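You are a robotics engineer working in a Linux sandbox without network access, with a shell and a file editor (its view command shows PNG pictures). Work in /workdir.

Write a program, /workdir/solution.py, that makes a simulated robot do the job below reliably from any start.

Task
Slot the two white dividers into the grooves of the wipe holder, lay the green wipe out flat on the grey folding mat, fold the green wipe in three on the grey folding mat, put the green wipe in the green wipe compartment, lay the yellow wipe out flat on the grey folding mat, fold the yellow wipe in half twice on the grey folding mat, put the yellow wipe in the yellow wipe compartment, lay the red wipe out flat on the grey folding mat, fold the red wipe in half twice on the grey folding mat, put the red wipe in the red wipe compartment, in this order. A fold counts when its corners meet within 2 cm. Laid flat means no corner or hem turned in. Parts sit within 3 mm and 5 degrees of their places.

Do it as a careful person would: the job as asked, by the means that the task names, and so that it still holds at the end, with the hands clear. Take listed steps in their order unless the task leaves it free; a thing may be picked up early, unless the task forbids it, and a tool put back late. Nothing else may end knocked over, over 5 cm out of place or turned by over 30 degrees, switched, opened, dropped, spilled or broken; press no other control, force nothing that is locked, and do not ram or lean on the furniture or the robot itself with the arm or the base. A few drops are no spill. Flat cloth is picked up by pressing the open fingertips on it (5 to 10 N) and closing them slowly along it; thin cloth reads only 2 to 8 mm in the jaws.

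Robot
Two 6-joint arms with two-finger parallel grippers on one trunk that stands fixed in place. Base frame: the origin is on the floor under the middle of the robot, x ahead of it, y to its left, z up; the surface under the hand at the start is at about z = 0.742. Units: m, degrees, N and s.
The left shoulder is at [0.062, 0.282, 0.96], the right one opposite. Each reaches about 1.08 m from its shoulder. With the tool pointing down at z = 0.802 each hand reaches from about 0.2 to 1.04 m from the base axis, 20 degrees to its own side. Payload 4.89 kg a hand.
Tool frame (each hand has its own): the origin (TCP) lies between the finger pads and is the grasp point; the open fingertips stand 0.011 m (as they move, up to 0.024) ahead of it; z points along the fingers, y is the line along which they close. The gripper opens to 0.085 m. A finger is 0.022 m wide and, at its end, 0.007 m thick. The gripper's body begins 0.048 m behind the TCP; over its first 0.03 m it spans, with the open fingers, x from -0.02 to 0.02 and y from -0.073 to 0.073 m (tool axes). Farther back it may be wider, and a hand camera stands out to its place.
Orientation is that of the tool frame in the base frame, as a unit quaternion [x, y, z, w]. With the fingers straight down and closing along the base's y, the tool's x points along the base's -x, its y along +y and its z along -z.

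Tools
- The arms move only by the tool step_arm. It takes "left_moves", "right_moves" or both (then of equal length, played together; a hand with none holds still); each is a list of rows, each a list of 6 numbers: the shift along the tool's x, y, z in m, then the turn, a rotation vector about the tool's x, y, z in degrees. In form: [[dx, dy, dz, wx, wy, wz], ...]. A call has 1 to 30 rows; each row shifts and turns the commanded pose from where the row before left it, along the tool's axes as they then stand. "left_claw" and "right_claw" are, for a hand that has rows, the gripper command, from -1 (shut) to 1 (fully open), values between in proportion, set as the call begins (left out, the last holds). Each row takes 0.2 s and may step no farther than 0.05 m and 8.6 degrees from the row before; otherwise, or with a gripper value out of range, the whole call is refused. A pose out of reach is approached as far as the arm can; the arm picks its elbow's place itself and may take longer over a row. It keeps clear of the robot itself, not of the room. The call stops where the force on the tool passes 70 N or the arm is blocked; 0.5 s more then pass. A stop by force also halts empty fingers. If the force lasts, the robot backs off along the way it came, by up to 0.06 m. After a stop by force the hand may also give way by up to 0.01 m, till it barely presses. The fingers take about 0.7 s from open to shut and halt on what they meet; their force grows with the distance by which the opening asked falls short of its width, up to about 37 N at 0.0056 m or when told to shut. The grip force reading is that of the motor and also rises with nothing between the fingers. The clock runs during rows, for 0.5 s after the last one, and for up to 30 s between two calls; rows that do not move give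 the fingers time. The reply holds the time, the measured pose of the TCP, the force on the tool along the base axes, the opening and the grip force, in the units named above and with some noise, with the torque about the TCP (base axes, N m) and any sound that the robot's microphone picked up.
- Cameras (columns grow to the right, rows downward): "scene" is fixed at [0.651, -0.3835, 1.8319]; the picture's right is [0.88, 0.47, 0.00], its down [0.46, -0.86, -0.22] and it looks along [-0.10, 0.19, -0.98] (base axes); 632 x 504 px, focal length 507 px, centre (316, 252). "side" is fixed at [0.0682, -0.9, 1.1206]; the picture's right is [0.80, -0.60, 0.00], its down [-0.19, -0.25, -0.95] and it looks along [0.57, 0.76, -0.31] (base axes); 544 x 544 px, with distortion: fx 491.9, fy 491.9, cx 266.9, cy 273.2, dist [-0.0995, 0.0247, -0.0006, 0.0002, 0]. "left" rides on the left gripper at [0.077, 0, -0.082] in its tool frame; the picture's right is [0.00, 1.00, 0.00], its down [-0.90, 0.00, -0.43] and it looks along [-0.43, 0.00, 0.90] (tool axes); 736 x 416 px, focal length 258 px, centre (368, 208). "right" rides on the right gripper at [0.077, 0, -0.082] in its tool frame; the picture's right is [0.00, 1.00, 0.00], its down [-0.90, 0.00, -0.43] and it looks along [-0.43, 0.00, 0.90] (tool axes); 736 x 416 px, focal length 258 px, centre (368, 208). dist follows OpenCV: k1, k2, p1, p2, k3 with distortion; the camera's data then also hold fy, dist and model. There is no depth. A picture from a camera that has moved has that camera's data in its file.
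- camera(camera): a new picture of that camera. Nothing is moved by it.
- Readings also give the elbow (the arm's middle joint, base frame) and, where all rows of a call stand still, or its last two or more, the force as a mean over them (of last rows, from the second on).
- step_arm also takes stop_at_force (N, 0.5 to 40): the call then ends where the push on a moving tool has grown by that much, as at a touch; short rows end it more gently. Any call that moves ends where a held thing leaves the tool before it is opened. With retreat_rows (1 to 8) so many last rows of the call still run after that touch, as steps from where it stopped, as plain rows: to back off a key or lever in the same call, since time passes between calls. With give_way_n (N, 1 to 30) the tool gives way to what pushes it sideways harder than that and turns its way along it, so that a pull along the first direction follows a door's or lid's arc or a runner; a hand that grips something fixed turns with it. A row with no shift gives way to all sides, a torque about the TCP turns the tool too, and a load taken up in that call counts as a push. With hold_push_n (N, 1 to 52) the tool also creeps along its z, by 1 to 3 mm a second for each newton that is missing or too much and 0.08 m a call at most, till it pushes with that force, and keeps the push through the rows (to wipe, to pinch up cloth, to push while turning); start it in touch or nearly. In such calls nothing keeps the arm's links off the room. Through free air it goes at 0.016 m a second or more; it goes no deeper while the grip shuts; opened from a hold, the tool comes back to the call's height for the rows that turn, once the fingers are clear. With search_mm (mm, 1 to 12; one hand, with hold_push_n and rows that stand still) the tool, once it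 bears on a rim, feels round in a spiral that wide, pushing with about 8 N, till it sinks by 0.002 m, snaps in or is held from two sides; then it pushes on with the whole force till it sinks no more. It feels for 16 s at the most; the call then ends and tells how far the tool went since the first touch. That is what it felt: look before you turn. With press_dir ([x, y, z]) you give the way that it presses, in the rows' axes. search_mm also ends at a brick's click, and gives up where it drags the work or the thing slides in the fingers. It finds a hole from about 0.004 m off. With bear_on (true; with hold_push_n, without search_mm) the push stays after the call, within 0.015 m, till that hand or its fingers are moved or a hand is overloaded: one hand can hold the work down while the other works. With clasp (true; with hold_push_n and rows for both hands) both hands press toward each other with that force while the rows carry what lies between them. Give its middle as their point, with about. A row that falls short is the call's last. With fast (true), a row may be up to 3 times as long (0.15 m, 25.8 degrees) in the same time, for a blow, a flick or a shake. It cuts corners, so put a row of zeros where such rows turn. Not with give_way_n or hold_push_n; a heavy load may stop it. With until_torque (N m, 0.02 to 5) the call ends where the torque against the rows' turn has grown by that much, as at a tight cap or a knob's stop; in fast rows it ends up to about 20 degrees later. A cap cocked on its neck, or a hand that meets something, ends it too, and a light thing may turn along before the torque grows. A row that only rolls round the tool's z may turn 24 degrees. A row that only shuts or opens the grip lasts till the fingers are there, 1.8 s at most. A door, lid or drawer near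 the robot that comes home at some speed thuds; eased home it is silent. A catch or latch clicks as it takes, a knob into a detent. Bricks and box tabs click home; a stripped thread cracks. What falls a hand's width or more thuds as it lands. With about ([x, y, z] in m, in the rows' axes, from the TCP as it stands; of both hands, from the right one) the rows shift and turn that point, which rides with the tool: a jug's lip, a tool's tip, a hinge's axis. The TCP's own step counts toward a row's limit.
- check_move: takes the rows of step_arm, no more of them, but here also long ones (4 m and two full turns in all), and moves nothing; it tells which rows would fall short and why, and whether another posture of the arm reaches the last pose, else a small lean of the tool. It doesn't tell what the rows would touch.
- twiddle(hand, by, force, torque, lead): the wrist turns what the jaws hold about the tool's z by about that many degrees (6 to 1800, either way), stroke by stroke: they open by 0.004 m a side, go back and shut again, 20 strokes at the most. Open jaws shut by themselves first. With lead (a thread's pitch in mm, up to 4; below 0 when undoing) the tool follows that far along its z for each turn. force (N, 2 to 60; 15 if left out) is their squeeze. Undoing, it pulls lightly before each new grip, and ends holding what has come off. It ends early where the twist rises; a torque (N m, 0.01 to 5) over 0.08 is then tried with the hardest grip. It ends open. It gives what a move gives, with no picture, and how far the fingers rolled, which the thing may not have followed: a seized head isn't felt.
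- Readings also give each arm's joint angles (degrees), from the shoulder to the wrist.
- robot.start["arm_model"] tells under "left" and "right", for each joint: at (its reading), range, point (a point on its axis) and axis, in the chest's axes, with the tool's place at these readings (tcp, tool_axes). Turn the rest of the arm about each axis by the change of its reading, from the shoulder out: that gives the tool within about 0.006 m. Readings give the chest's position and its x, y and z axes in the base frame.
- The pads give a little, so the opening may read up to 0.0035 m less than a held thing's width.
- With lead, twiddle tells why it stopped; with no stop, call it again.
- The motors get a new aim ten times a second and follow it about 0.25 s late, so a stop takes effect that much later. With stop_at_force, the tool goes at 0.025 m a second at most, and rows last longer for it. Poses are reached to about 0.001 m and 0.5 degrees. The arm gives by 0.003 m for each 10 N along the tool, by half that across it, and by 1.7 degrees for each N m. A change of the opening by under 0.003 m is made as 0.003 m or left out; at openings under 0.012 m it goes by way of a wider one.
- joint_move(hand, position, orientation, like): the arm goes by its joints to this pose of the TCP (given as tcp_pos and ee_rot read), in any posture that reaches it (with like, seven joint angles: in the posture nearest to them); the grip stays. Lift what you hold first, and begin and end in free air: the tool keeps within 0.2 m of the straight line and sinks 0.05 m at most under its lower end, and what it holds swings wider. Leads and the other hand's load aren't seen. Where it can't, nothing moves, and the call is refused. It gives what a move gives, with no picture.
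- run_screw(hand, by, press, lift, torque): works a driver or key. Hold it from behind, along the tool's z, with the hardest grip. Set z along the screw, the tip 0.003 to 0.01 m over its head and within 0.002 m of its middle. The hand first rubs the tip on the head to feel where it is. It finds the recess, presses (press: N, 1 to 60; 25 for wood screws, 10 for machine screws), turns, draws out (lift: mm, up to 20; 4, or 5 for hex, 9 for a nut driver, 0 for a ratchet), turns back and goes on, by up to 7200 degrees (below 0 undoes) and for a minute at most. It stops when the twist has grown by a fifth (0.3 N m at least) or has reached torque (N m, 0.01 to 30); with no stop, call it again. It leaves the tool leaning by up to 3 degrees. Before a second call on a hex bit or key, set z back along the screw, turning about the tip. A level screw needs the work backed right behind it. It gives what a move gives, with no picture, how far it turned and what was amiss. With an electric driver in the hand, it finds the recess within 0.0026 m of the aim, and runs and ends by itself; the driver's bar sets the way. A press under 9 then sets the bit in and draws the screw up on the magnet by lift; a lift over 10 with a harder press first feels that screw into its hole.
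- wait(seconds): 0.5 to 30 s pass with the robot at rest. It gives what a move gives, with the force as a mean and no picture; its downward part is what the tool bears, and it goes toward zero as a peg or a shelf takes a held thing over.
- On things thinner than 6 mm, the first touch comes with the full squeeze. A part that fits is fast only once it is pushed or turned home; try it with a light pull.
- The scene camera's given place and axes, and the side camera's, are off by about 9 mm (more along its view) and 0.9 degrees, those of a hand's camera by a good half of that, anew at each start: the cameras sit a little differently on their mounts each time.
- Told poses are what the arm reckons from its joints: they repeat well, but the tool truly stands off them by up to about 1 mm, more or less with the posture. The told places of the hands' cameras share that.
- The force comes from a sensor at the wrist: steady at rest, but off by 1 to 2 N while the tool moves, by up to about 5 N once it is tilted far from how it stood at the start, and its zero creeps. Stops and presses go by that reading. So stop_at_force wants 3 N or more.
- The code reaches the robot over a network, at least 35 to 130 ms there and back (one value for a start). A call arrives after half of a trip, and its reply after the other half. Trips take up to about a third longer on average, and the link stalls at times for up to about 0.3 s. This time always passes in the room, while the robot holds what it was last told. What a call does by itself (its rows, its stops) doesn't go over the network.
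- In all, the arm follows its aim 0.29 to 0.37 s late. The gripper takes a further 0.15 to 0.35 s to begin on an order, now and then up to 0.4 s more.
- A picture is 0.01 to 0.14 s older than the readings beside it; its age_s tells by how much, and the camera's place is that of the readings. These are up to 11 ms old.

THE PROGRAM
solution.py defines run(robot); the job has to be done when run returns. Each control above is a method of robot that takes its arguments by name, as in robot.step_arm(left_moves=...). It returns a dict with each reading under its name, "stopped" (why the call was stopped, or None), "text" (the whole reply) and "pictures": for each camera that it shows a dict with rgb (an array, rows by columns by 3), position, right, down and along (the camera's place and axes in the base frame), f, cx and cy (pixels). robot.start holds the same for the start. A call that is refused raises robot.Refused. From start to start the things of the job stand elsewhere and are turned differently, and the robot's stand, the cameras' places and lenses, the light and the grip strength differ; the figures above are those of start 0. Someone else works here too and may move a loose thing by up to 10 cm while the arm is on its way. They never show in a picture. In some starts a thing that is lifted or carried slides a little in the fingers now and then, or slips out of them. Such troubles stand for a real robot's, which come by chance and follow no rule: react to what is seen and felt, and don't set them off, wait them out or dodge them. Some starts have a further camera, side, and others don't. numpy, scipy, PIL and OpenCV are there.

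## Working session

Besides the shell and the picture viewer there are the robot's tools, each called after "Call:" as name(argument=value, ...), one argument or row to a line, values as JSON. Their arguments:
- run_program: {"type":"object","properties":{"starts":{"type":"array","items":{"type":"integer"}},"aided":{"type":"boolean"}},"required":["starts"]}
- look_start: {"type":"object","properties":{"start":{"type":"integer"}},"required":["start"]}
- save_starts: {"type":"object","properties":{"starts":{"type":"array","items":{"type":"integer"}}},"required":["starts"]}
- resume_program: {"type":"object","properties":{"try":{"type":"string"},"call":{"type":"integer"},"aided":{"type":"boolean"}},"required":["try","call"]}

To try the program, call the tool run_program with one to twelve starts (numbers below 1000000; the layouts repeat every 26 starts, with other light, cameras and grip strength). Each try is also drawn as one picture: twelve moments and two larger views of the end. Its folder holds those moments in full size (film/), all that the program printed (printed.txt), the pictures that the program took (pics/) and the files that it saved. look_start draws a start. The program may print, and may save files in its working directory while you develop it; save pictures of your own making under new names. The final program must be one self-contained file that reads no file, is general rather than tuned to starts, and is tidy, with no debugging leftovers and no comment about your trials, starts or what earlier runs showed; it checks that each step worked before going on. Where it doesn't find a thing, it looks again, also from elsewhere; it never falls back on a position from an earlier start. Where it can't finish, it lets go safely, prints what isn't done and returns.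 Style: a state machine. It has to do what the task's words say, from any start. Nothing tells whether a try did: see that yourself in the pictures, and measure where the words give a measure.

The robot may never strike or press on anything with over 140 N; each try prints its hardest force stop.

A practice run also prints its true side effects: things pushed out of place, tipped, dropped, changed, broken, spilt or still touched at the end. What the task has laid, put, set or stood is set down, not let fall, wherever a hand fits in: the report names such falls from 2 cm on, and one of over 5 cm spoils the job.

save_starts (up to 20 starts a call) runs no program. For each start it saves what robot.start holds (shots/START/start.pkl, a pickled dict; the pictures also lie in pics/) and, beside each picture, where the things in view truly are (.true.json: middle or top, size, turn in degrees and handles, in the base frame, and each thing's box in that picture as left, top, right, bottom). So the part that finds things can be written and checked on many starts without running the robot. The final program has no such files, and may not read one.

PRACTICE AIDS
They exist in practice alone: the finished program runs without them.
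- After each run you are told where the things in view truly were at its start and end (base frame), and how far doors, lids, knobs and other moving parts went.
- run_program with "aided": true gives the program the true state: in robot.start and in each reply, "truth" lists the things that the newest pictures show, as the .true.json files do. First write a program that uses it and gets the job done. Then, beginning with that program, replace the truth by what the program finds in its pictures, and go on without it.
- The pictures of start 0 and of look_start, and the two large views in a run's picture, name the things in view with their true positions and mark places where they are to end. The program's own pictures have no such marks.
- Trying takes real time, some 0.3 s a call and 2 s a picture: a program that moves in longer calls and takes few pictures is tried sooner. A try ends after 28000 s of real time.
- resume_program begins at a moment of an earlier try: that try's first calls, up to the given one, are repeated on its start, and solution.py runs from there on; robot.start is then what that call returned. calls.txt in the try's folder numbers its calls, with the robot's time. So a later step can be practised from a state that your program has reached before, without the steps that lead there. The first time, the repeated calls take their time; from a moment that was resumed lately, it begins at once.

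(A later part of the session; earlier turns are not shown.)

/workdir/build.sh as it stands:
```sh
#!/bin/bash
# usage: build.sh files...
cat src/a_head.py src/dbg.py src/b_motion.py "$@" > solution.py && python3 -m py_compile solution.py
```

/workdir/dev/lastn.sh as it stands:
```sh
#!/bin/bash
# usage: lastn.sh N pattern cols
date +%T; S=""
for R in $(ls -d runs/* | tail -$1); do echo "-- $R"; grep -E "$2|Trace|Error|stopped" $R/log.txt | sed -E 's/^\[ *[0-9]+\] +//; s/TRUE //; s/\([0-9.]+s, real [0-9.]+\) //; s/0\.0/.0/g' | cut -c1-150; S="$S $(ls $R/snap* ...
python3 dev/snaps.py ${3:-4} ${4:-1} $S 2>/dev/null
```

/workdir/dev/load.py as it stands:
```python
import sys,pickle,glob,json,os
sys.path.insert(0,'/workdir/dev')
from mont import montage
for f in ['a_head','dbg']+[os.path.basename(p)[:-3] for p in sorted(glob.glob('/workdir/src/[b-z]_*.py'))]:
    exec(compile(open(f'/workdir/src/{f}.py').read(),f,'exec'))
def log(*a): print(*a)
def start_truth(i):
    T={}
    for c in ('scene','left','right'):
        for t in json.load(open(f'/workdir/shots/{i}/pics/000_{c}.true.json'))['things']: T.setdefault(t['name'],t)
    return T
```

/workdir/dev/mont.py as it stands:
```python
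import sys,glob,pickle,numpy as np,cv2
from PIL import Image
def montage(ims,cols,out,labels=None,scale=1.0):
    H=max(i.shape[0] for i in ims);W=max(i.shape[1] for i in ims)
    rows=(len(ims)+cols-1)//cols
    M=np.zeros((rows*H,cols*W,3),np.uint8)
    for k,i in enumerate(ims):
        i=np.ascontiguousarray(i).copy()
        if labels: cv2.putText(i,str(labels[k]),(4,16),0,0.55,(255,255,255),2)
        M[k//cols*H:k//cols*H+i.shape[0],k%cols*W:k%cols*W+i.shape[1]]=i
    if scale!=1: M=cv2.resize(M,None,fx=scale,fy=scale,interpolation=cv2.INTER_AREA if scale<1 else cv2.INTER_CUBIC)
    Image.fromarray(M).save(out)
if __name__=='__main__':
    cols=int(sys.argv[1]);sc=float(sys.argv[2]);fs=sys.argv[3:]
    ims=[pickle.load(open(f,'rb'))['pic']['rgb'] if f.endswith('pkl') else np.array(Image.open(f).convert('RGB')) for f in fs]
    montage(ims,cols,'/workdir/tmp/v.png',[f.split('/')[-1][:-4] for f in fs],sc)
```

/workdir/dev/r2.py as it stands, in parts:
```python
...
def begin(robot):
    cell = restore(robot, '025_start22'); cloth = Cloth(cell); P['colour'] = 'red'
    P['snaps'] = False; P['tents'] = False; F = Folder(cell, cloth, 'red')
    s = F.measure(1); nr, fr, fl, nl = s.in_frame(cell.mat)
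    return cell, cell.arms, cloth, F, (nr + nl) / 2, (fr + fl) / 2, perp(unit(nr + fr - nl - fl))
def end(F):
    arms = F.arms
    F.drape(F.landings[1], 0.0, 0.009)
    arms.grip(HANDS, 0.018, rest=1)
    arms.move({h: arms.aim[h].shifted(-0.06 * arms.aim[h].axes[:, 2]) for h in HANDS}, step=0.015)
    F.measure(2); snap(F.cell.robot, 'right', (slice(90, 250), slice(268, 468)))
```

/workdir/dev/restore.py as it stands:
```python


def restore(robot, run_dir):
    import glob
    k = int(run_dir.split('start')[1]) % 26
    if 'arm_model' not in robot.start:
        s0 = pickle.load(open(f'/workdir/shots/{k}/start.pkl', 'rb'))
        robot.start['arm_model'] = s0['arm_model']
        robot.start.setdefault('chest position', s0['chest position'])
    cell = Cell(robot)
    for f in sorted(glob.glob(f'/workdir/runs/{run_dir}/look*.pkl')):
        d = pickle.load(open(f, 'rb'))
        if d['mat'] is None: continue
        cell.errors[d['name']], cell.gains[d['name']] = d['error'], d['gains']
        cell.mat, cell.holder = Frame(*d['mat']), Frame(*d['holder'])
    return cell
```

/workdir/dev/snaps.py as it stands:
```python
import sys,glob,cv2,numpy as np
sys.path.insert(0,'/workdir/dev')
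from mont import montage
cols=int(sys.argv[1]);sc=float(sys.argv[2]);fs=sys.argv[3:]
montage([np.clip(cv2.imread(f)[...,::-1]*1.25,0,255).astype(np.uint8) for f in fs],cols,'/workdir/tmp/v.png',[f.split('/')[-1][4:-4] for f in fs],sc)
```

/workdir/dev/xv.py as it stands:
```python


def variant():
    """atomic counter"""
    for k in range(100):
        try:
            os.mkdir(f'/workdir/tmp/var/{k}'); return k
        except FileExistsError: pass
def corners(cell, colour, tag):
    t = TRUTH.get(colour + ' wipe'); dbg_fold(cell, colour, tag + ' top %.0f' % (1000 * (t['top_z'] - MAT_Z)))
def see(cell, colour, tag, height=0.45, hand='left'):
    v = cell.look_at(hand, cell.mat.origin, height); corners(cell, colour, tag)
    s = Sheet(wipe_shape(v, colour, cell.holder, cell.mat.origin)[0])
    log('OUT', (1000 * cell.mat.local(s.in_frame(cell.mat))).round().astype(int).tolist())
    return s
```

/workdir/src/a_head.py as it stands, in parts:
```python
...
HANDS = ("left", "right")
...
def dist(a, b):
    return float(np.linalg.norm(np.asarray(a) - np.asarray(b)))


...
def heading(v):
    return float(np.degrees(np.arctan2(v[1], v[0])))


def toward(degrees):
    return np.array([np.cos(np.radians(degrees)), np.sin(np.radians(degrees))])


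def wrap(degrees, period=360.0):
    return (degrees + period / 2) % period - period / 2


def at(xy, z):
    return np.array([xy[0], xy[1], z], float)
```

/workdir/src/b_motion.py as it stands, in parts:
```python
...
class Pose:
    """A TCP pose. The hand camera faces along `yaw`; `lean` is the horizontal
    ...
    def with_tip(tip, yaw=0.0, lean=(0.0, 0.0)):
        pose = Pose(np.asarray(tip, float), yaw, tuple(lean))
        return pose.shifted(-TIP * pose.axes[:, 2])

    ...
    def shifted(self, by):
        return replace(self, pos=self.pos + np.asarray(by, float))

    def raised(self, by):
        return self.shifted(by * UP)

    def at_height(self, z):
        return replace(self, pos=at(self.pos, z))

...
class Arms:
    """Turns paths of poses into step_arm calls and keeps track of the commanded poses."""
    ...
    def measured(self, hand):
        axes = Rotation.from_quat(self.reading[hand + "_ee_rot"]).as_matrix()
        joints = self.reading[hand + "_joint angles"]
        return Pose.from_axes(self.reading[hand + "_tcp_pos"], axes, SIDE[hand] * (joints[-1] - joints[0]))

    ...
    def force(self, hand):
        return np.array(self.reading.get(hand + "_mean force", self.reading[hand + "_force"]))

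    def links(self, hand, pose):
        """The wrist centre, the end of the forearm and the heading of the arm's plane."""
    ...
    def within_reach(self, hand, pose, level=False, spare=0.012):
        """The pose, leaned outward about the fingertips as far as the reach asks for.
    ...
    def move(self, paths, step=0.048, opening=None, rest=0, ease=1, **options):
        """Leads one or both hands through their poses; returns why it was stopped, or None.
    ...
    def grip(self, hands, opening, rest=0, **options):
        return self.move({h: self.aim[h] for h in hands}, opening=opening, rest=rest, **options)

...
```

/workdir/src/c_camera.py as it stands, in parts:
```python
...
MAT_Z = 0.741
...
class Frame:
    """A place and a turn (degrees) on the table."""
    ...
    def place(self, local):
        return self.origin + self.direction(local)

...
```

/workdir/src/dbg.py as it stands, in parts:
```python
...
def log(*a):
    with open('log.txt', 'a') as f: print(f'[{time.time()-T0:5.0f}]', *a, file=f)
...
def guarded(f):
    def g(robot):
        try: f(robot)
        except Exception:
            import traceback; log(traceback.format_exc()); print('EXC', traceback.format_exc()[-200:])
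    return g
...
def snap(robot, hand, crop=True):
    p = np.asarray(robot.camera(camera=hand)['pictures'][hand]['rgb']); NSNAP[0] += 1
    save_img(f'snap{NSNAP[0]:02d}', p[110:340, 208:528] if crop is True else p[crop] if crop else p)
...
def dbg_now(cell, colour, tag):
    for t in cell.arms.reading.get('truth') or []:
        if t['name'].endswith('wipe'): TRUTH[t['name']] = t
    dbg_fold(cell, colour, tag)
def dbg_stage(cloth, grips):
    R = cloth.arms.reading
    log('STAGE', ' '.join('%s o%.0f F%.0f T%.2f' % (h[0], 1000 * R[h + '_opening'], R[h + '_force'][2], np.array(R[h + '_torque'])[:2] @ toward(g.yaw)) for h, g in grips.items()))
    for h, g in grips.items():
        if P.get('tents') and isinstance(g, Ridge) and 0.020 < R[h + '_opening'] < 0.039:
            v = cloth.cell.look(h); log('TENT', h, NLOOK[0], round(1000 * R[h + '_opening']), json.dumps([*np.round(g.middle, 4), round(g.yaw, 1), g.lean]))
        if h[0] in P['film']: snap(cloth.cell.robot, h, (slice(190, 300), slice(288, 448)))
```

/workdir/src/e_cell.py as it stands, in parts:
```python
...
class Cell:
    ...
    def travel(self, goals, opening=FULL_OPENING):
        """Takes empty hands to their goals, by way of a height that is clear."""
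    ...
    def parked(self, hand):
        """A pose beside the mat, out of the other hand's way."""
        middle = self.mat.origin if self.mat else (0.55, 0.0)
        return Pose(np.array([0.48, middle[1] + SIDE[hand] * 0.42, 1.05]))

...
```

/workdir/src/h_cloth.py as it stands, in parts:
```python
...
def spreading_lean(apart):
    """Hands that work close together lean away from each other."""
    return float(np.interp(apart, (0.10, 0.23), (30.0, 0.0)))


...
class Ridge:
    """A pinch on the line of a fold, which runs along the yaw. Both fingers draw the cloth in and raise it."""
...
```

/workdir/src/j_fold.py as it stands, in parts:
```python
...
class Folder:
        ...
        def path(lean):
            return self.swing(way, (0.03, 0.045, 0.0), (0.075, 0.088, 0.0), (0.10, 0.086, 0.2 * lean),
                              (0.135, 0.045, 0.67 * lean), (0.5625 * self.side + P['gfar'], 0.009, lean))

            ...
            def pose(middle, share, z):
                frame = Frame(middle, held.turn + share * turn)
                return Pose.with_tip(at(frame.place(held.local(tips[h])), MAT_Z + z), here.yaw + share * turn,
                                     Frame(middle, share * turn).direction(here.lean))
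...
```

```bash
cd /workdir; python3 - <<'E'
import pickle,glob,numpy as np
np.set_printoptions(precision=4,suppress=True)
for f in sorted(glob.glob('runs/088_start48/look*.pkl'))[-9::2]:
    d=pickle.load(open(f,'rb')); t=d['truth'].get('red wipe')
    if t: print(f[-18:], {k:v for k,v in t.items() if k in('top_z','size','lies_open')}, np.array(t['own_corners'])[:,2])
print(t.keys())
E
grep -A12 "STATE FOLD" runs/088_start48/log.txt | tail -1; grep -n "hold_push_n': 3" -B3 -A14 runs/088_start48/log.txt | cut -c1-210 | sed -E 's/\([0-9.]+s, real [0-9.]+\) //' | head -24
```

```text
/look029_right.pkl {'top_z': 0.752, 'lies_open': 0.5} [0.746 0.742 0.747 0.747]
8/look031_left.pkl {'top_z': 0.754, 'lies_open': 0.49} [0.745 0.742 0.747 0.747]
8/look033_left.pkl {'top_z': 0.759, 'lies_open': 0.48} [0.745 0.742 0.747 0.747]
/look035_right.pkl {'top_z': 0.757, 'lies_open': 0.26} [0.744 0.745 0.75  0.742]
/look037_right.pkl {'top_z': 0.758, 'lies_open': 0.25} [0.746 0.747 0.754 0.745]
dict_keys(['name', 'centre', 'corners', 'top_z', 'own_corners', 'lies_open'])
[  532] moved? 552 0
185-[  519] look 28 right
186-[  519] moved? 790 0
187-[  520]   t=214.7 r [0.4493, 0.0068, 0.7697] e0 F[0.2, -0.1, 0.6] o0.0453   
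188:[  524]   t=216.2 r [0.4499, 0.0071, 0.7688] e1 F[-1.5, 0.6, 3.4] o0.0456 {'hold_push_n': 3}  
189:[  527]   t=217.2 r [0.4584, 0.0068, 0.7693] e2 F[-1.2, -0.1, 1.1] o0.0453 {'hold_push_n': 3}  
190-[  529]   t=218.2 r [0.4583, 0.0067, 0.799] e1 F[-0.2, 0.0, 0.3] o0.0453   
191-[  530]   t=219.3 l [0.4802, 0.4152, 1.0496] e0 F[-0.4, 0.2, 0.0] o0.0453 r [0.4582, 0.0075, 0.8599] e1 F[0.2, -0.5, 0.2] o0.0453 {'fast': True}  
192-[  532]   t=222.0 l [0.5709, 0.008, 0.8113] e0 F[-0.6, 1.9, -1.2] o0.0453 r [0.4377, 0.0083, 0.8121] e1 F[-0.4, -0.7, 0.1] o0.0453 {'fast': True}  
193-[  532] look 29 right
194-[  532] moved? 552 0
195-[  534]   t=223.1 r [0.4373, 0.0074, 0.7697] e1 F[-0.2, -0.1, 0.7] o0.0453 l [0.5709, 0.008, 0.7688] e1 F[-0.9, 1.0, -0.4] o0.0453   
196-[  537]   t=224.3 r [0.4382, 0.0073, 0.7672] e2 F[-3.4, -0.1, 8.2] o0.0456 l [0.5699, 0.0077, 0.7666] e3 F[3.4, 2.6, 9.6] o0.0459 {'hold_push_n': 7.0}  
197-[  537] STAGE r o46 F8 T-0.11 l o46 F10 T-0.00
198-[  540]   t=225.7 r [0.4375, 0.0068, 0.7685] e2 F[-1.2, 0.0, 5.1] o0.0344 l [0.571, 0.0076, 0.7679] e2 F[-1.1, 0.7, 9.4] o0.0344 {'hold_push_n': 7.0}  
199-[  540] STAGE r o34 F5 T-0.01 l o34 F9 T-0.28
200-[  541] look 30 right
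201-[  541] TENT right 30 34 [0.4469, 0.0071, 0.1, 25.0]
202-[  542] look 31 left
203-[  542] TENT left 31 34 [0.5621, 0.0078, 0.1, -25.0]
```

```bash
cd /workdir; cat >> dev/r2.py <<'E'
def exactly(arms, hand, pose):
    arms.move({hand: pose})
    off = pose.pos - arms.measured(hand).pos
    log('OFF', (1000 * off).round(1))
    if abs(off[2]) > 0.0003:
        arms.move({hand: pose.shifted(off)}); arms.aim[hand] = pose
        log('OFF', (1000 * (pose.pos - arms.measured(hand).pos)).round(1))
def plough(cloth, ridge, h, back):
    arms = cloth.arms; way = at(toward(ridge.yaw), 0.0)
    out = ridge.pose(ridge.opening).shifted(-back * way)
    arms.move({'right': out.raised(0.003)}, step=0.022)
    arms.grip(['right'], None, rest=3, hold_push_n=4)
    m = arms.measured('right'); log('TOUCH', round(1000 * (m.pos[2] - out.pos[2]), 1), arms.force('right'))
    level = out.at_height(m.pos[2] + h)
    exactly(arms, 'right', level)
    arms.move({'right': level.shifted(back * way)}, step=0.004)
    log('OFF', (1000 * (level.shifted(back * way).pos - arms.measured('right').pos)).round(1), arms.force('right'))
def close2(cloth, grips):
    arms = cloth.arms; kind = next(iter(grips.values()))
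    poses = {h: g.pose(kind.opening) for h, g in grips.items()}
    arms.grip(grips, None, rest=2, hold_push_n=kind.push)
    for opening in kind.stages:
        dbg_stage(cloth, grips); snap(cloth.cell.robot, 'right', W)
        lift = {h: arms.aim[h].pos[2] - poses[h].pos[2] for h in grips}
        poses = {h: grip.pose(opening) for h, grip in grips.items()}
        arms.move({h: poses[h].raised(lift[h]) for h in grips}, opening=opening, hold_push_n=kind.push)
    dbg_stage(cloth, grips)
    arms.move({h: arms.aim[h].raised(0.0003 * kind.push) for h in grips})
    arms.grip(grips, 0.0)
    log('PINCH', [(h[0], arms.opening(h)) for h in grips])
W = (slice(170, 290), slice(268, 468))
E
cat > dev/e37.py <<'E'
def run(robot):
    cell, arms, cloth, F, near, far, ahead = begin(robot)
    v = variant(); h, depth = [(0.0014, 0.004), (0.0024, 0.005), (0.0006, 0.004)][v]
    grips = {'right': Ridge(near + (0.010 + depth) * ahead, heading(ahead), 25.0), 'left': Ridge(far - 0.016 * ahead, heading(ahead), -25.0)}
    cell.travel({k: g.pose(0.045).raised(0.042) for k, g in grips.items()}, opening=0.045)
    plough(cloth, grips['right'], h, depth + 0.008); snap(robot, 'right', W); dbg_now(cell, 'red', 'ploughed')
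    arms.move({'left': grips['left'].pose(0.045).raised(0.004)}, step=0.022)
    close2(cloth, grips); dbg_now(cell, 'red', 'pinched')
    end(F)
run = guarded(run)
E
rm -rf tmp/var; mkdir -p tmp/var; ./build.sh src/[c-j]_*.py dev/restore.py dev/xv.py dev/r2.py dev/e37.py
```

```text
(no output)
```

Call:
resume_program(
  try="080_start22",
  call=85,
  aided=true,
)

```text
start 22: the program ran to its end; ended at 183 s after 27 calls; force stops 0; side effects: none; picture: runs/089_start22/film.png
truly, at the start (base frame, m): white divider middle [0.701, -0.365, 0.78], turned -90.0 degrees; white divider middle [0.745, -0.365, 0.78], turned -90.0 degrees; green wipe middle [0.773, 0.044, 0.754], its own corners [[0.785, 0.085, 0.741], [0.719, 0.136, 0.751], [0.746, -0.054, 0.741], [0.843, -0.058, 0.743]], 34% lying open; grey folding mat top [0.488, -0.005, 0.741], turned -90.0 degrees; green wipe compartment top [0.594, -0.373, 0.744], turned -90.0 degrees; yellow wipe middle [0.43, 0.308, 0.756], its own corners [[0.41, 0.272, 0.741], [0.478, 0.209, 0.756], [0.455, 0.411, 0.741], [0.35, 0.363, 0.742]], 28% lying open; yellow wipe compartment top [0.432, -0.287, 0.744], turned -90.0 degrees; red wipe middle [0.723, 0.383, 0.755], its own corners [[0.694, 0.367, 0.741], [0.645, 0.306, 0.748], [0.828, 0.4, 0.741], [0.799, 0.49, 0.742]], 35% lying open; red wipe compartment top [0.432, -0.459, 0.744], turned -90.0 degrees
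truly, at the end (base frame, m): white divider middle [0.701, -0.365, 0.78], turned -90.0 degrees; white divider middle [0.745, -0.365, 0.78], turned -90.0 degrees; green wipe middle [0.773, 0.044, 0.754], its own corners [[0.785, 0.085, 0.741], [0.719, 0.136, 0.751], [0.746, -0.054, 0.741], [0.843, -0.058, 0.743]], 34% lying open; grey folding mat top [0.488, -0.005, 0.741], turned -90.0 degrees; green wipe compartment top [0.594, -0.373, 0.744], turned -90.0 degrees; yellow wipe middle [0.43, 0.308, 0.756], its own corners [[0.41, 0.272, 0.741], [0.478, 0.209, 0.756], [0.455, 0.411, 0.741], [0.35, 0.363, 0.742]], 28% lying open; yellow wipe compartment top [0.432, -0.287, 0.744], turned -90.0 degrees; red wipe middle [0.503, -0.005, 0.75], its own corners [[0.444, -0.086, 0.743], [0.405, -0.02, 0.745], [0.399, 0.014, 0.745], [0.447, -0.07, 0.747]], 32% lying open; red wipe compartment top [0.432, -0.459, 0.744], turned -90.0 degrees
```

Call:
resume_program(
  try="080_start22",
  call=85,
  aided=true,
)

```text
start 22: the program ran to its end; ended at 183 s after 27 calls; force stops 0; side effects: none; picture: runs/090_start22/film.png
truly, at the start (base frame, m): white divider middle [0.701, -0.365, 0.78], turned -90.0 degrees; white divider middle [0.745, -0.365, 0.78], turned -90.0 degrees; green wipe middle [0.773, 0.044, 0.754], its own corners [[0.785, 0.085, 0.741], [0.719, 0.136, 0.751], [0.746, -0.054, 0.741], [0.843, -0.058, 0.743]], 34% lying open; grey folding mat top [0.488, -0.005, 0.741], turned -90.0 degrees; green wipe compartment top [0.594, -0.373, 0.744], turned -90.0 degrees; yellow wipe middle [0.43, 0.308, 0.756], its own corners [[0.41, 0.272, 0.741], [0.478, 0.209, 0.756], [0.455, 0.411, 0.741], [0.35, 0.363, 0.742]],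 28% lying open; yellow wipe compartment top [0.432, -0.287, 0.744], turned -90.0 degrees; red wipe middle [0.723, 0.383, 0.755], its own corners [[0.694, 0.367, 0.741], [0.645, 0.306, 0.748], [0.828, 0.4, 0.741], [0.799, 0.49, 0.742]], 35% lying open; red wipe compartment top [0.432, -0.459, 0.744], turned -90.0 degrees
truly, at the end (base frame, m): white divider middle [0.701, -0.365, 0.78], turned -90.0 degrees; white divider middle [0.745, -0.365, 0.78], turned -90.0 degrees; green wipe middle [0.773, 0.044, 0.754], its own corners [[0.785, 0.085, 0.741], [0.719, 0.136, 0.751], [0.746, -0.054, 0.741], [0.843, -0.058, 0.743]], 34% lying open; grey folding mat top [0.488, -0.005, 0.741], turned -90.0 degrees; green wipe compartment top [0.594, -0.373, 0.744], turned -90.0 degrees; yellow wipe middle [0.43, 0.308, 0.756], its own corners [[0.41, 0.272, 0.741], [0.478, 0.209, 0.756], [0.455, 0.411, 0.741], [0.35, 0.363, 0.742]], 28% lying open; yellow wipe compartment top [0.432, -0.287, 0.744], turned -90.0 degrees; red wipe middle [0.505, -0.011, 0.747], its own corners [[0.446, -0.087, 0.742], [0.406, -0.015, 0.742], [0.405, -0.017, 0.752], [0.446, -0.084, 0.748]], 30% lying open; red wipe compartment top [0.432, -0.459, 0.744], turned -90.0 degrees
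```

```bash
cd /workdir; dev/lastn.sh 2 'TRUE|PINCH|HANG|OFF|TOUCH' 5 1.3
```

```text
00:26:46
-- runs/089_start22
look1 r 0.5 -43,-127,7 -44,-126,5 -43,151,6 -43,150,7 max2d 1 3d 2
TOUCH 0.3 [ 0.95 -0.13  2.05]
OFF [-0.5  0.1  1.2]
OFF [ 0.1  0.  -0.9]
OFF [ 0.3  0.3 -0.4] [ 2.3  0.4 -1.3]
ploughed r 0.5 -43,-126,7 -44,-125,5 -44,151,5 -43,149,6 max2d 2 3d 2
PINCH [('r', .0021), ('l', .0063)]
pinched r 0.47 -42,-113,6 -41,-117,6 -38,141,5 -33,136,8 max2d 7 3d 8
HANG high -5,7,-127 7,60,-166 -13,112,-170 -10,26,-124
look2 r 0.32 -44,-81,2 -83,-15,4 -89,19,4 -41,-65,6 max2d 35 3d 35
-- runs/090_start22
look1 r 0.5 -43,-127,7 -44,-126,5 -43,151,6 -43,150,7 max2d 1 3d 2
TOUCH 0.3 [0.21 0.58 3.14]
OFF [-0.8  0.   1.4]
OFF [ 0.4 -0.2 -1.7]
OFF [ 1.1 -0.2 -1. ] [ 2.2  0.3 -1.4]
ploughed r 0.5 -43,-126,7 -44,-126,5 -43,151,6 -43,149,7 max2d 2 3d 2
PINCH [('r', .0027), ('l', .004)]
pinched r 0.46 -48,-109,6 -48,-113,5 -40,141,5 -39,132,7 max2d 9 3d 9
HANG high 3,0,-124 43,63,-154 10,64,-168 -12,-5,-117
look2 r 0.3 -42,-82,1 -82,-10,1 -83,-12,11 -42,-79,7 max2d 3 3d 10
```

View /workdir/tmp/v.png

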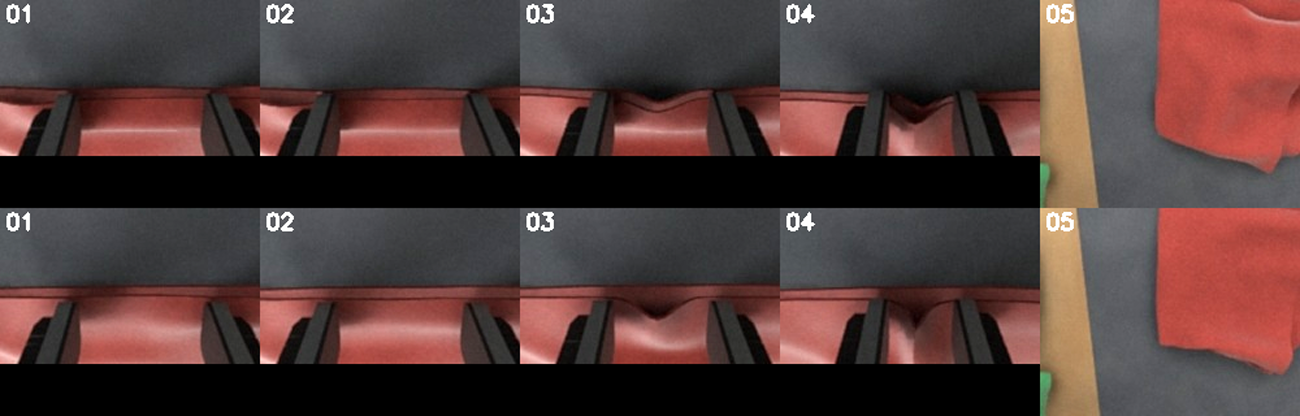

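```bash
cd /workdir; grep -E "TRUE|PINCH" runs/086_start22/log.txt | cut -c9-120; python3 dev/snaps.py 4 1.6 $(ls runs/086_start22/snap*)
```

```text
TRUE look1 r 0.5 -43,-127,7 -44,-126,5 -43,151,6 -43,150,7 max2d 1 3d 2
PINCH [('l', 0.0027)]
TRUE far r 0.48 -35,-125,8 -37,-124,7 -31,150,6 -30,148,7 max2d 2 3d 2
TRUE up12 r 0.48 -34,-124,8 -37,-124,7 -31,149,6 -30,147,8 max2d 3 3d 3
TRUE up24 r 0.47 -33,-122,8 -35,-122,6 -30,148,6 -29,146,8 max2d 2 3d 3
TRUE up36 r 0.45 -30,-117,8 -32,-117,6 -28,145,6 -27,143,8 max2d 2 3d 3
TRUE up50 r 0.43 -26,-112,7 -29,-112,6 -25,140,6 -24,138,8 max2d 3 3d 3
TRUE up30 r 0.44 -26,-112,8 -28,-112,6 -24,140,6 -24,138,8 max2d 2 3d 3
TRUE up10 r 0.44 -26,-112,7 -28,-112,5 -24,140,6 -24,138,8 max2d 2 3d 3
TRUE up0 r 0.44 -26,-112,7 -28,-112,5 -24,140,6 -24,138,8 max2d 2 3d 3
```

View /workdir/tmp/v.png

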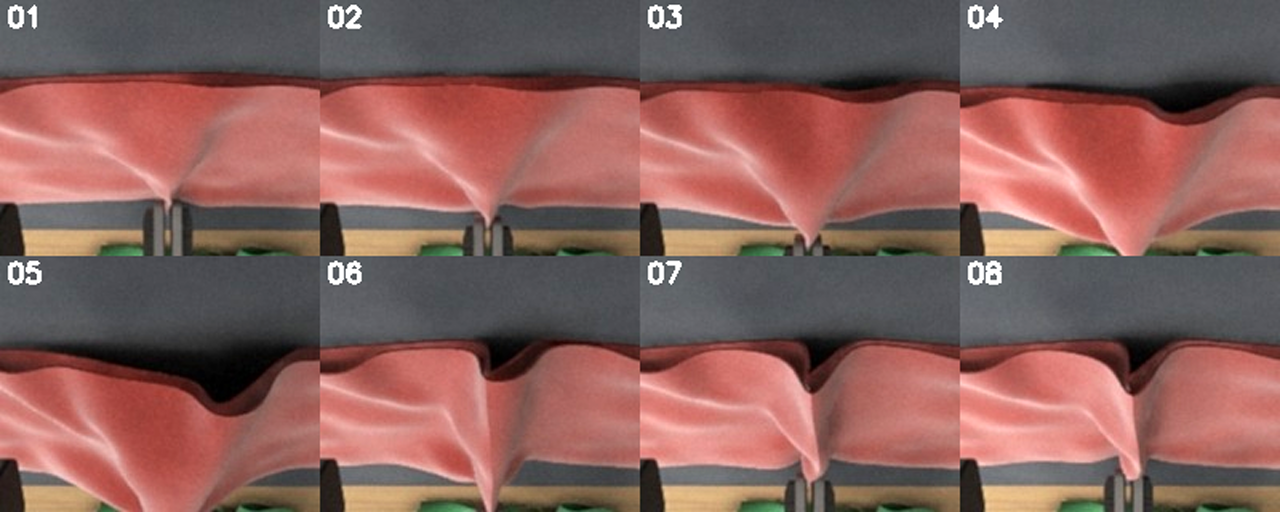

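```bash
cd /workdir; cat >> dev/r2.py <<'E'
def roll_on(cloth, ridge, drag, lean0, push):
    arms = cloth.arms; way = toward(ridge.yaw); o = ridge.opening
    first = replace(ridge, middle=ridge.middle - drag * way, lean=lean0).pose(o)
    arms.move({'right': first.raised(0.006)}, step=0.022)
    arms.grip(['right'], None, rest=3, hold_push_n=push)
    lift = arms.aim['right'].pos[2] - first.pos[2]; log('TOUCH', round(1000 * lift, 1), arms.force('right'))
    arms.move({'right': replace(ridge, lean=lean0).pose(o).raised(lift)}, step=0.005, hold_push_n=push)
    lift = arms.aim['right'].pos[2] - first.pos[2]; log('TOUCH', round(1000 * lift, 1), arms.force('right')); snap(cloth.cell.robot, 'right', W)
    arms.move({'right': [replace(ridge, lean=a).pose(o).raised(lift - (0.001 if a > 10 else 0)) for a in (0.0, 8.0, 16.0, ridge.lean)]}, hold_push_n=push)
    log('TOUCH', (1000 * (arms.measured('right').pos - ridge.pose(o).pos)).round(1), arms.force('right'))
E
cat > dev/e38.py <<'E'
def run(robot):
    cell, arms, cloth, F, near, far, ahead = begin(robot)
    v = variant(); inside, drag, lean = [(0.016, 0.012, 24.0), (0.014, 0.009, 24.0), (0.018, 0.015, 24.0)][v]
    grips = {'right': Ridge(near + inside * ahead, heading(ahead), lean), 'left': Ridge(far - 0.016 * ahead, heading(ahead), -25.0)}
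    cell.travel({'right': replace(grips['right'], middle=near + (inside - drag) * ahead, lean=-8.0).pose(0.045).raised(0.042), 'left': cell.parked('left')}, opening=0.045)
    roll_on(cloth, grips['right'], drag, -8.0, 5); dbg_now(cell, 'red', 'rolled')
    cell.travel({'left': grips['left'].pose(0.045).raised(0.042)}, opening=0.045)
    arms.move({'left': grips['left'].pose(0.045).raised(0.004)}, step=0.022)
    close2(cloth, grips); dbg_now(cell, 'red', 'pinched')
    end(F)
run = guarded(run)
E
rm -rf tmp/var; mkdir -p tmp/var; ./build.sh src/[c-j]_*.py dev/restore.py dev/xv.py dev/r2.py dev/e38.py
```

```text
(no output)
```

Call:
resume_program(
  try="080_start22",
  call=85,
  aided=true,
)

```text
start 22: the program ran to its end; ended at 185 s after 27 calls; force stops 0; side effects: none; picture: runs/091_start22/film.png
truly, at the start (base frame, m): white divider middle [0.701, -0.365, 0.78], turned -90.0 degrees; white divider middle [0.745, -0.365, 0.78], turned -90.0 degrees; green wipe middle [0.773, 0.044, 0.754], its own corners [[0.785, 0.085, 0.741], [0.719, 0.136, 0.751], [0.746, -0.054, 0.741], [0.843, -0.058, 0.743]], 34% lying open; grey folding mat top [0.488, -0.005, 0.741], turned -90.0 degrees; green wipe compartment top [0.594, -0.373, 0.744], turned -90.0 degrees; yellow wipe middle [0.43, 0.308, 0.756], its own corners [[0.41, 0.272, 0.741], [0.478, 0.209, 0.756], [0.455, 0.411, 0.741], [0.35, 0.363, 0.742]], 28% lying open; yellow wipe compartment top [0.432, -0.287, 0.744], turned -90.0 degrees; red wipe middle [0.723, 0.383, 0.755], its own corners [[0.694, 0.367, 0.741], [0.645, 0.306, 0.748], [0.828, 0.4, 0.741], [0.799, 0.49, 0.742]], 35% lying open; red wipe compartment top [0.432, -0.459, 0.744], turned -90.0 degrees
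truly, at the end (base frame, m): white divider middle [0.701, -0.365, 0.78], turned -90.0 degrees; white divider middle [0.745, -0.365, 0.78], turned -90.0 degrees; green wipe middle [0.773, 0.044, 0.754], its own corners [[0.785, 0.085, 0.741], [0.719, 0.136, 0.751], [0.746, -0.054, 0.741], [0.843, -0.058, 0.743]], 34% lying open; grey folding mat top [0.488, -0.005, 0.741], turned -90.0 degrees; green wipe compartment top [0.594, -0.373, 0.744], turned -90.0 degrees; yellow wipe middle [0.43, 0.308, 0.756], its own corners [[0.41, 0.272, 0.741], [0.478, 0.209, 0.756], [0.455, 0.411, 0.741], [0.35, 0.363, 0.742]], 28% lying open; yellow wipe compartment top [0.432, -0.287, 0.744], turned -90.0 degrees; red wipe middle [0.51, -0.031, 0.746], its own corners [[0.449, -0.095, 0.742], [0.443, -0.095, 0.743], [0.44, -0.094, 0.75], [0.445, -0.093, 0.753]], 27% lying open; red wipe compartment top [0.432, -0.459, 0.744], turned -90.0 degrees
```

```bash
cd /workdir; dev/lastn.sh 1 'TRUE|PINCH|HANG|OFF|TOUCH' 5 1.3
```

```text
00:32:18
-- runs/091_start22
look1 r 0.5 -43,-127,7 -44,-126,5 -43,151,6 -43,150,7 max2d 1 3d 2
TOUCH 2.1 [-1.95  .01  3.01]
TOUCH 0.9 [-3.7  0.6  5.6]
TOUCH [ 0.5 -0.   1.5] [-1.1  0.5  6.8]
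rolled r 0.51 -43,-124,7 -44,-125,6 -43,151,6 -42,147,7 max2d 4 3d 4
PINCH [('r', .0036), ('l', .0036)]
pinched r 0.45 -43,-111,6 -45,-112,5 -45,134,6 -42,132,7 max2d 4 3d 4
HANG high 9,-11,-122 11,-14,-127 -5,-13,-130 -13,-9,-120
look2 r 0.27 -39,-90,1 -45,-90,2 -48,-89,9 -43,-88,12 max2d 9 3d 12
```

View /workdir/tmp/v.png

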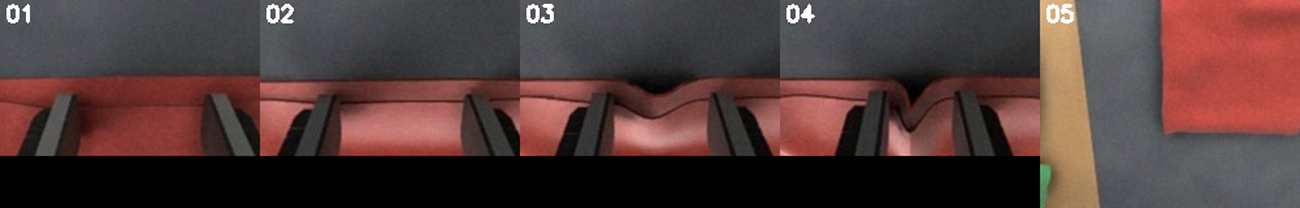

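```bash
cd /workdir; for r in runs/0[67]*; do a=$(grep -hE "PINCH \[\('r', 3|TRUE STOWED g" $r/log.txt 2>/dev/null | sed -E 's/^\[ *[0-9]+\] //; s/PINCH //; s/TRUE STOWED g //' | tr '\n' ' '); [ -n "$a" ] && echo "$(basename $r) $a"; done | cut -c1-170 | tail -22; grep -n "def colour_mask" -A16 src/d_survey.py; cat dev/strip.py build.sh
```

```text
066_start14 0.35 140,-506,4 80,-496,26 65,-232,26 150,-234,4  
066_start18 0.39 114,-234,4 102,-512,10 88,-506,16 66,-254,13 max2d 15 3d 16 
066_start20 0.35 56,-515,4 93,-478,4 153,-238,5 59,-256,9  
066_start21 0.3 71,-233,12 145,-244,15 149,-497,16 63,-495,4  
071_start113 0.27 113,-234,4 59,-241,7 60,-499,4 105,-479,4  
071_start116 0.27 132,-230,12 128,-499,11 49,-489,5 67,-227,8  
071_start118 0.3 84,-228,4 121,-242,4 161,-380,11 66,-473,10 max2d 40 3d 40 
071_start121 0.26 121,-506,10 127,-237,4 79,-245,22 51,-486,6  
071_start123 0.28 66,-233,4 69,-498,5 65,-465,6 164,-252,5 max2d 33 3d 33 
071_start125 0.27 60,-233,4 80,-501,11 106,-493,4 155,-249,10 max2d 27 3d 28 
078_start10 [('r', 3, 0, 0.0064)] 0.36 147,-227,6 65,-237,18 76,-502,25 150,-504,14  
078_start19 [('r', 3, 0, 0.0088)] 0.39 59,-232,17 80,-487,4 141,-407,44 79,-200,36 max2d 38 3d 42 
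23:def colour_mask(rgb, colour, least_saturation=0.24):
24-    hue, saturation = hue_and_saturation(rgb)
25-    low, high = HUES[colour]
26-    return (hue > low) & (hue < high) & (saturation > least_saturation) & (rgb.max(axis=-1) > 12)
27-
28-
29-def disc(radius):
30-    return cv2.getStructuringElement(cv2.MORPH_ELLIPSE, (2 * int(radius) + 1,) * 2)
31-
32-
33-def opened(mask, radius):
34-    return cv2.morphologyEx(mask.astype(np.uint8), cv2.MORPH_OPEN, disc(radius)) > 0
35-
36-
37-def closed(mask, radius):
38-    return cv2.morphologyEx(mask.astype(np.uint8), cv2.MORPH_CLOSE, disc(radius)) > 0
39-
# rows = starts, columns = overview looks
exec(open('/workdir/dev/tops.py').read().split("if __name__")[0])
run=sys.argv[1]; n=int(sys.argv[2]); sc=float(sys.argv[3]); first=int(os.environ.get('FIRST',0))
ims=[];lab=[]
for k in sys.argv[4:]:
    fs=[]
    for f in sorted(glob.glob(f'runs/{run}_start{k}/look*.pkl')):
        d=pickle.load(open(f,'rb'))
        if d['mat'] is None or d['name']=='scene' or not np.any(d['error']): continue
        if dist(d['pic']['position'][:2],d['mat'][0])<0.16 and d['pic']['position'][2]>1.0: fs.append(f)
    fs=fs[first:][:n] if first>=0 else fs[-n:]
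    for j in range(n):
        ims.append(top_img(fs[j],0.23,0.001/sc) if j<len(fs) else np.zeros((10,10,3),np.uint8)); lab.append(f'{k}:{fs[j].split("look")[1][:3]}' if j<len(fs) else '')
montage(ims,n,'/workdir/tmp/v.png',lab,1)
#!/bin/bash
# usage: build.sh files...
cat src/a_head.py src/dbg.py src/b_motion.py "$@" > solution.py && python3 -m py_compile solution.py
```

```bash
cd /workdir; for k in 15 40 22; do echo == $k; grep -B7 "did not get" runs/088_start$k/log.txt | cut -c9-330 | sed -E 's/\([0-9.]+s, real [0-9.]+\) //' | grep -v "^look\|moved" | tail -5; done
```

```text
== 15
CHOICE 0.3 [('l', array([-0.126, -0.1  ]), -8, 1), ('r', array([ 0.105, -0.133]), 172, 1)]
STATE SPREAD ['red'] 117
  t=120.2 l [0.4965, -0.166, 0.9578] e153 F[0.1, -0.1, 0.0] o0.0389 r [0.6294, -0.3056, 0.9409] e163 F[0.6, 1.4, -0.1] o0.0389 {'fast': True} stopped in row 9 (left hand): the arm was blocked (arm near the other arm); the commanded pose is now the meas ['stops so far: 1']
  t=121.1 l [0.4833, -0.1772, 0.894] e87 F[0.0, -0.1, -0.1] o0.0389 r [0.6565, -0.2664, 0.8774] e84 F[0.7, 0.8, 0.1] o0.0389 {'fast': True}  ['left hand out of reach, approached as far as the arm can: row 1 (row 1: the arm would meet the other arm; short by 0.01 m and 0.0 degrees)', 'stops so far: 1']
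FAILED a hand did not get to its place
== 40
CHOICE 0.51 [('l', array([0.133, 0.14 ]), -183, 1), ('r', array([-0.112,  0.143]), 2, 1)]
STATE SPREAD ['yellow'] 108
  t=112.5 l [0.8158, 0.0227, 0.8989] e87 F[0.9, 0.6, 0.6] o0.0395 r [0.5762, 0.0, 0.9058] e100 F[-0.2, 0.2, -0.1] o0.0393 {'fast': True}  ['right hand out of reach, approached as far as the arm can: row 9 (row 9: the arm would meet the other arm; short by 0.027 m and 0.0 degrees)']
  t=113.5 l [0.818, 0.0221, 0.8131] e2 F[0.8, 0.4, 0.5] o0.0395 r [0.5766, 0.0084, 0.8778] e71 F[0.1, -0.5, -0.1] o0.0393 {'fast': True}  ['right hand out of reach, approached as far as the arm can: row 1 (row 1: the arm would meet the other arm; short by 0.07 m and 0.0 degrees)']
FAILED a hand did not get to its place
== 22
CHOICE 0.63 [('l', array([0.115, 0.149]), -181, 1), ('r', array([-0.128,  0.137]), 3, 1)]
STATE SPREAD ['red'] 106
  t=109.9 l [0.5939, 0.1303, 0.8998] e87 F[-2.1, 0.2, 1.1] o0.0389 r [0.3681, 0.0823, 0.9105] e107 F[-0.2, -0.4, 0.8] o0.0389 {'fast': True}  ['right hand out of reach, approached as far as the arm can: row 9 (row 9: the arm would meet the other arm; short by 0.039 m and 0.0 degrees)']
  t=111.0 l [0.5928, 0.1309, 0.8369] e25 F[-1.7, -0.5, 1.3] o0.0389 r [0.3663, 0.0921, 0.8818] e77 F[-0.9, 0.3, 0.9] o0.0389 {'fast': True}  ['left hand out of reach, approached as far as the arm can: row 1 (row 1: the arm would meet the other arm; short by 0.025 m and 0.0 degrees)', 'right hand out of r
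FAILED a hand did not get to its place
```

```bash
cd /workdir; cat > tmp/meet.py <<'E'
exec(open('dev/load.py').read())
import re
class R: pass
rows=[]
for run in sorted(glob.glob('runs/0[6-8]*')):
    try: L=open(run+'/log.txt').read().split('\n')
    except: continue
    k=int(run.split('start')[1])%26
    fs=sorted(glob.glob(run+'/look*.pkl'))
    if not fs or not os.path.exists(f'shots/{k}/start.pkl'): continue
    d=pickle.load(open(fs[-1],'rb'))
    if d['mat'] is None: continue
    mat=Frame(*d['mat']); r=R(); r.start=pickle.load(open(f'shots/{k}/start.pkl','rb')); arms=Arms(r)
    for i,l in enumerate(L):
        m=re.search(r"CHOICE \S+ \[\('l', array\(\[(.*?)\]\), (-?\d+), 1\), \('r', array\(\[(.*?)\]\), (-?\d+), 1\)",l)
        if not m: continue
        e={h:mat.place([float(x) for x in m.group(g).split(',')]) for h,g in (('left',1),('right',3))}; yaw={'left':float(m.group(2)),'right':float(m.group(4))}
        lean=spreading_lean(dist(e['left'],e['right']))
        P_={h:Pose.with_tip(at(e[h],MAT_Z+0.04),yaw[h],lean*toward(yaw[h])) for h in HANDS}
        line={}
        for h in HANDS:
            c,f,_=arms.links(h,arms.within_reach(h,P_[h])); s=arms.shoulder[h]
            line[h]=np.r_[np.linspace(s[:2],f[:2],30)[8:],np.linspace(f[:2],c[:2],8)]
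        gap=np.linalg.norm(line['left'][:,None]-line['right'][None],axis=-1).min()
        nxt='\n'.join(L[i:i+5]); bad='did not get' in '\n'.join(L[i:i+7]); near='other arm' in nxt
        rows.append((round(gap,3),'BAD' if bad else 'near' if near else '',run[5:],round(heading(e['left']-e['right'])-90)))
rows.sort()
print(len(rows)); print([ (r[0],r[1],r[3]) for r in rows[:45]]); print([r for r in rows[45:] if r[1]])
E
python3 tmp/meet.py
```

```text
244
[(np.float64(0.156), '', -105), (np.float64(0.173), '', -99), (np.float64(0.185), 'BAD', 82), (np.float64(0.187), 'BAD', 90), (np.float64(0.19), 'BAD', 90), (np.float64(0.191), 'BAD', 83), (np.float64(0.196), '', -95), (np.float64(0.198), 'BAD', -95), (np.float64(0.203), '', -89), (np.float64(0.203), '', -84), (np.float64(0.204), 'BAD', -91), (np.float64(0.205), 'BAD', -87), (np.float64(0.208), '', 84), (np.float64(0.212), '', -268), (np.float64(0.213), '', 88), (np.float64(0.214), '', -90), (np.float64(0.214), '', 89), (np.float64(0.215), '', -92), (np.float64(0.216), '', 82), (np.float64(0.216), '', -90), (np.float64(0.216), '', -92), (np.float64(0.216), '', -94), (np.float64(0.217), '', -91), (np.float64(0.217), '', -89), (np.float64(0.217), '', -91), (np.float64(0.217), 'BAD', -86), (np.float64(0.218), '', -90), (np.float64(0.218), '', 85), (np.float64(0.218), '', 87), (np.float64(0.224), '', 82), (np.float64(0.226), '', 89), (np.float64(0.227), '', 89), (np.float64(0.228), '', -94), (np.float64(0.229), '', -85), (np.float64(0.229), '', 81), (np.float64(0.23), '', 76), (np.float64(0.23), '', -56), (np.float64(0.23), '', -29), (np.float64(0.231), '', -26), (np.float64(0.231), '', -44), (np.float64(0.232), '', -36), (np.float64(0.232), '', -54), (np.float64(0.232), '', -67), (np.float64(0.232), '', -5), (np.float64(0.232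), '', -64)]
[]
```

```bash
cd /workdir; python3 - <<'E'
s=open('tmp/meet.py').read()
s=s.replace("rows.append((round(gap,3),","a=wrap(heading(e['left']-e['right'])-90)\n        if abs(a)>65: rows.append((int(1000*-np.sign(a)*(e['left'][1]+e['right'][1])/2),")
s=s[:s.index('print(len')]+"print([(r[0],r[1]) if r[1] else r[0] for r in rows])"
exec(s)
E
```

```text
[-60, -40, -33, -18, -6, -3, 5, 11, 14, 17, (20, 'BAD'), 23, 25, 25, 25, 26, 28, 29, 34, 37, (37, 'BAD'), 43, 44, 46, 46, 46, 49, 51, 51, 52, (68, 'BAD'), 69, 73, 92, 92, 95, 99, 99, 101, 101, 104, 116, 118, 118, 119, 124, 126, 133, (138, 'BAD'), 143, 146, 146, (149, 'BAD'), (156, 'BAD'), (183, 'BAD'), (220, 'BAD')]
```

```bash
cd /workdir; grep -ln "check_move" dev/*.py old/*/*.py 2>/dev/null; grep -rh "check_move" runs/00[1-9]*/calls.txt 2>/dev/null | head -3; grep -rhE "row [0-9]+.*(reach|fall)|all rows|every row" runs/00[1-5]*/{log,printed}.txt 2>/dev/null | cut -c1-260 | head -5
```

```text
(no output)
```

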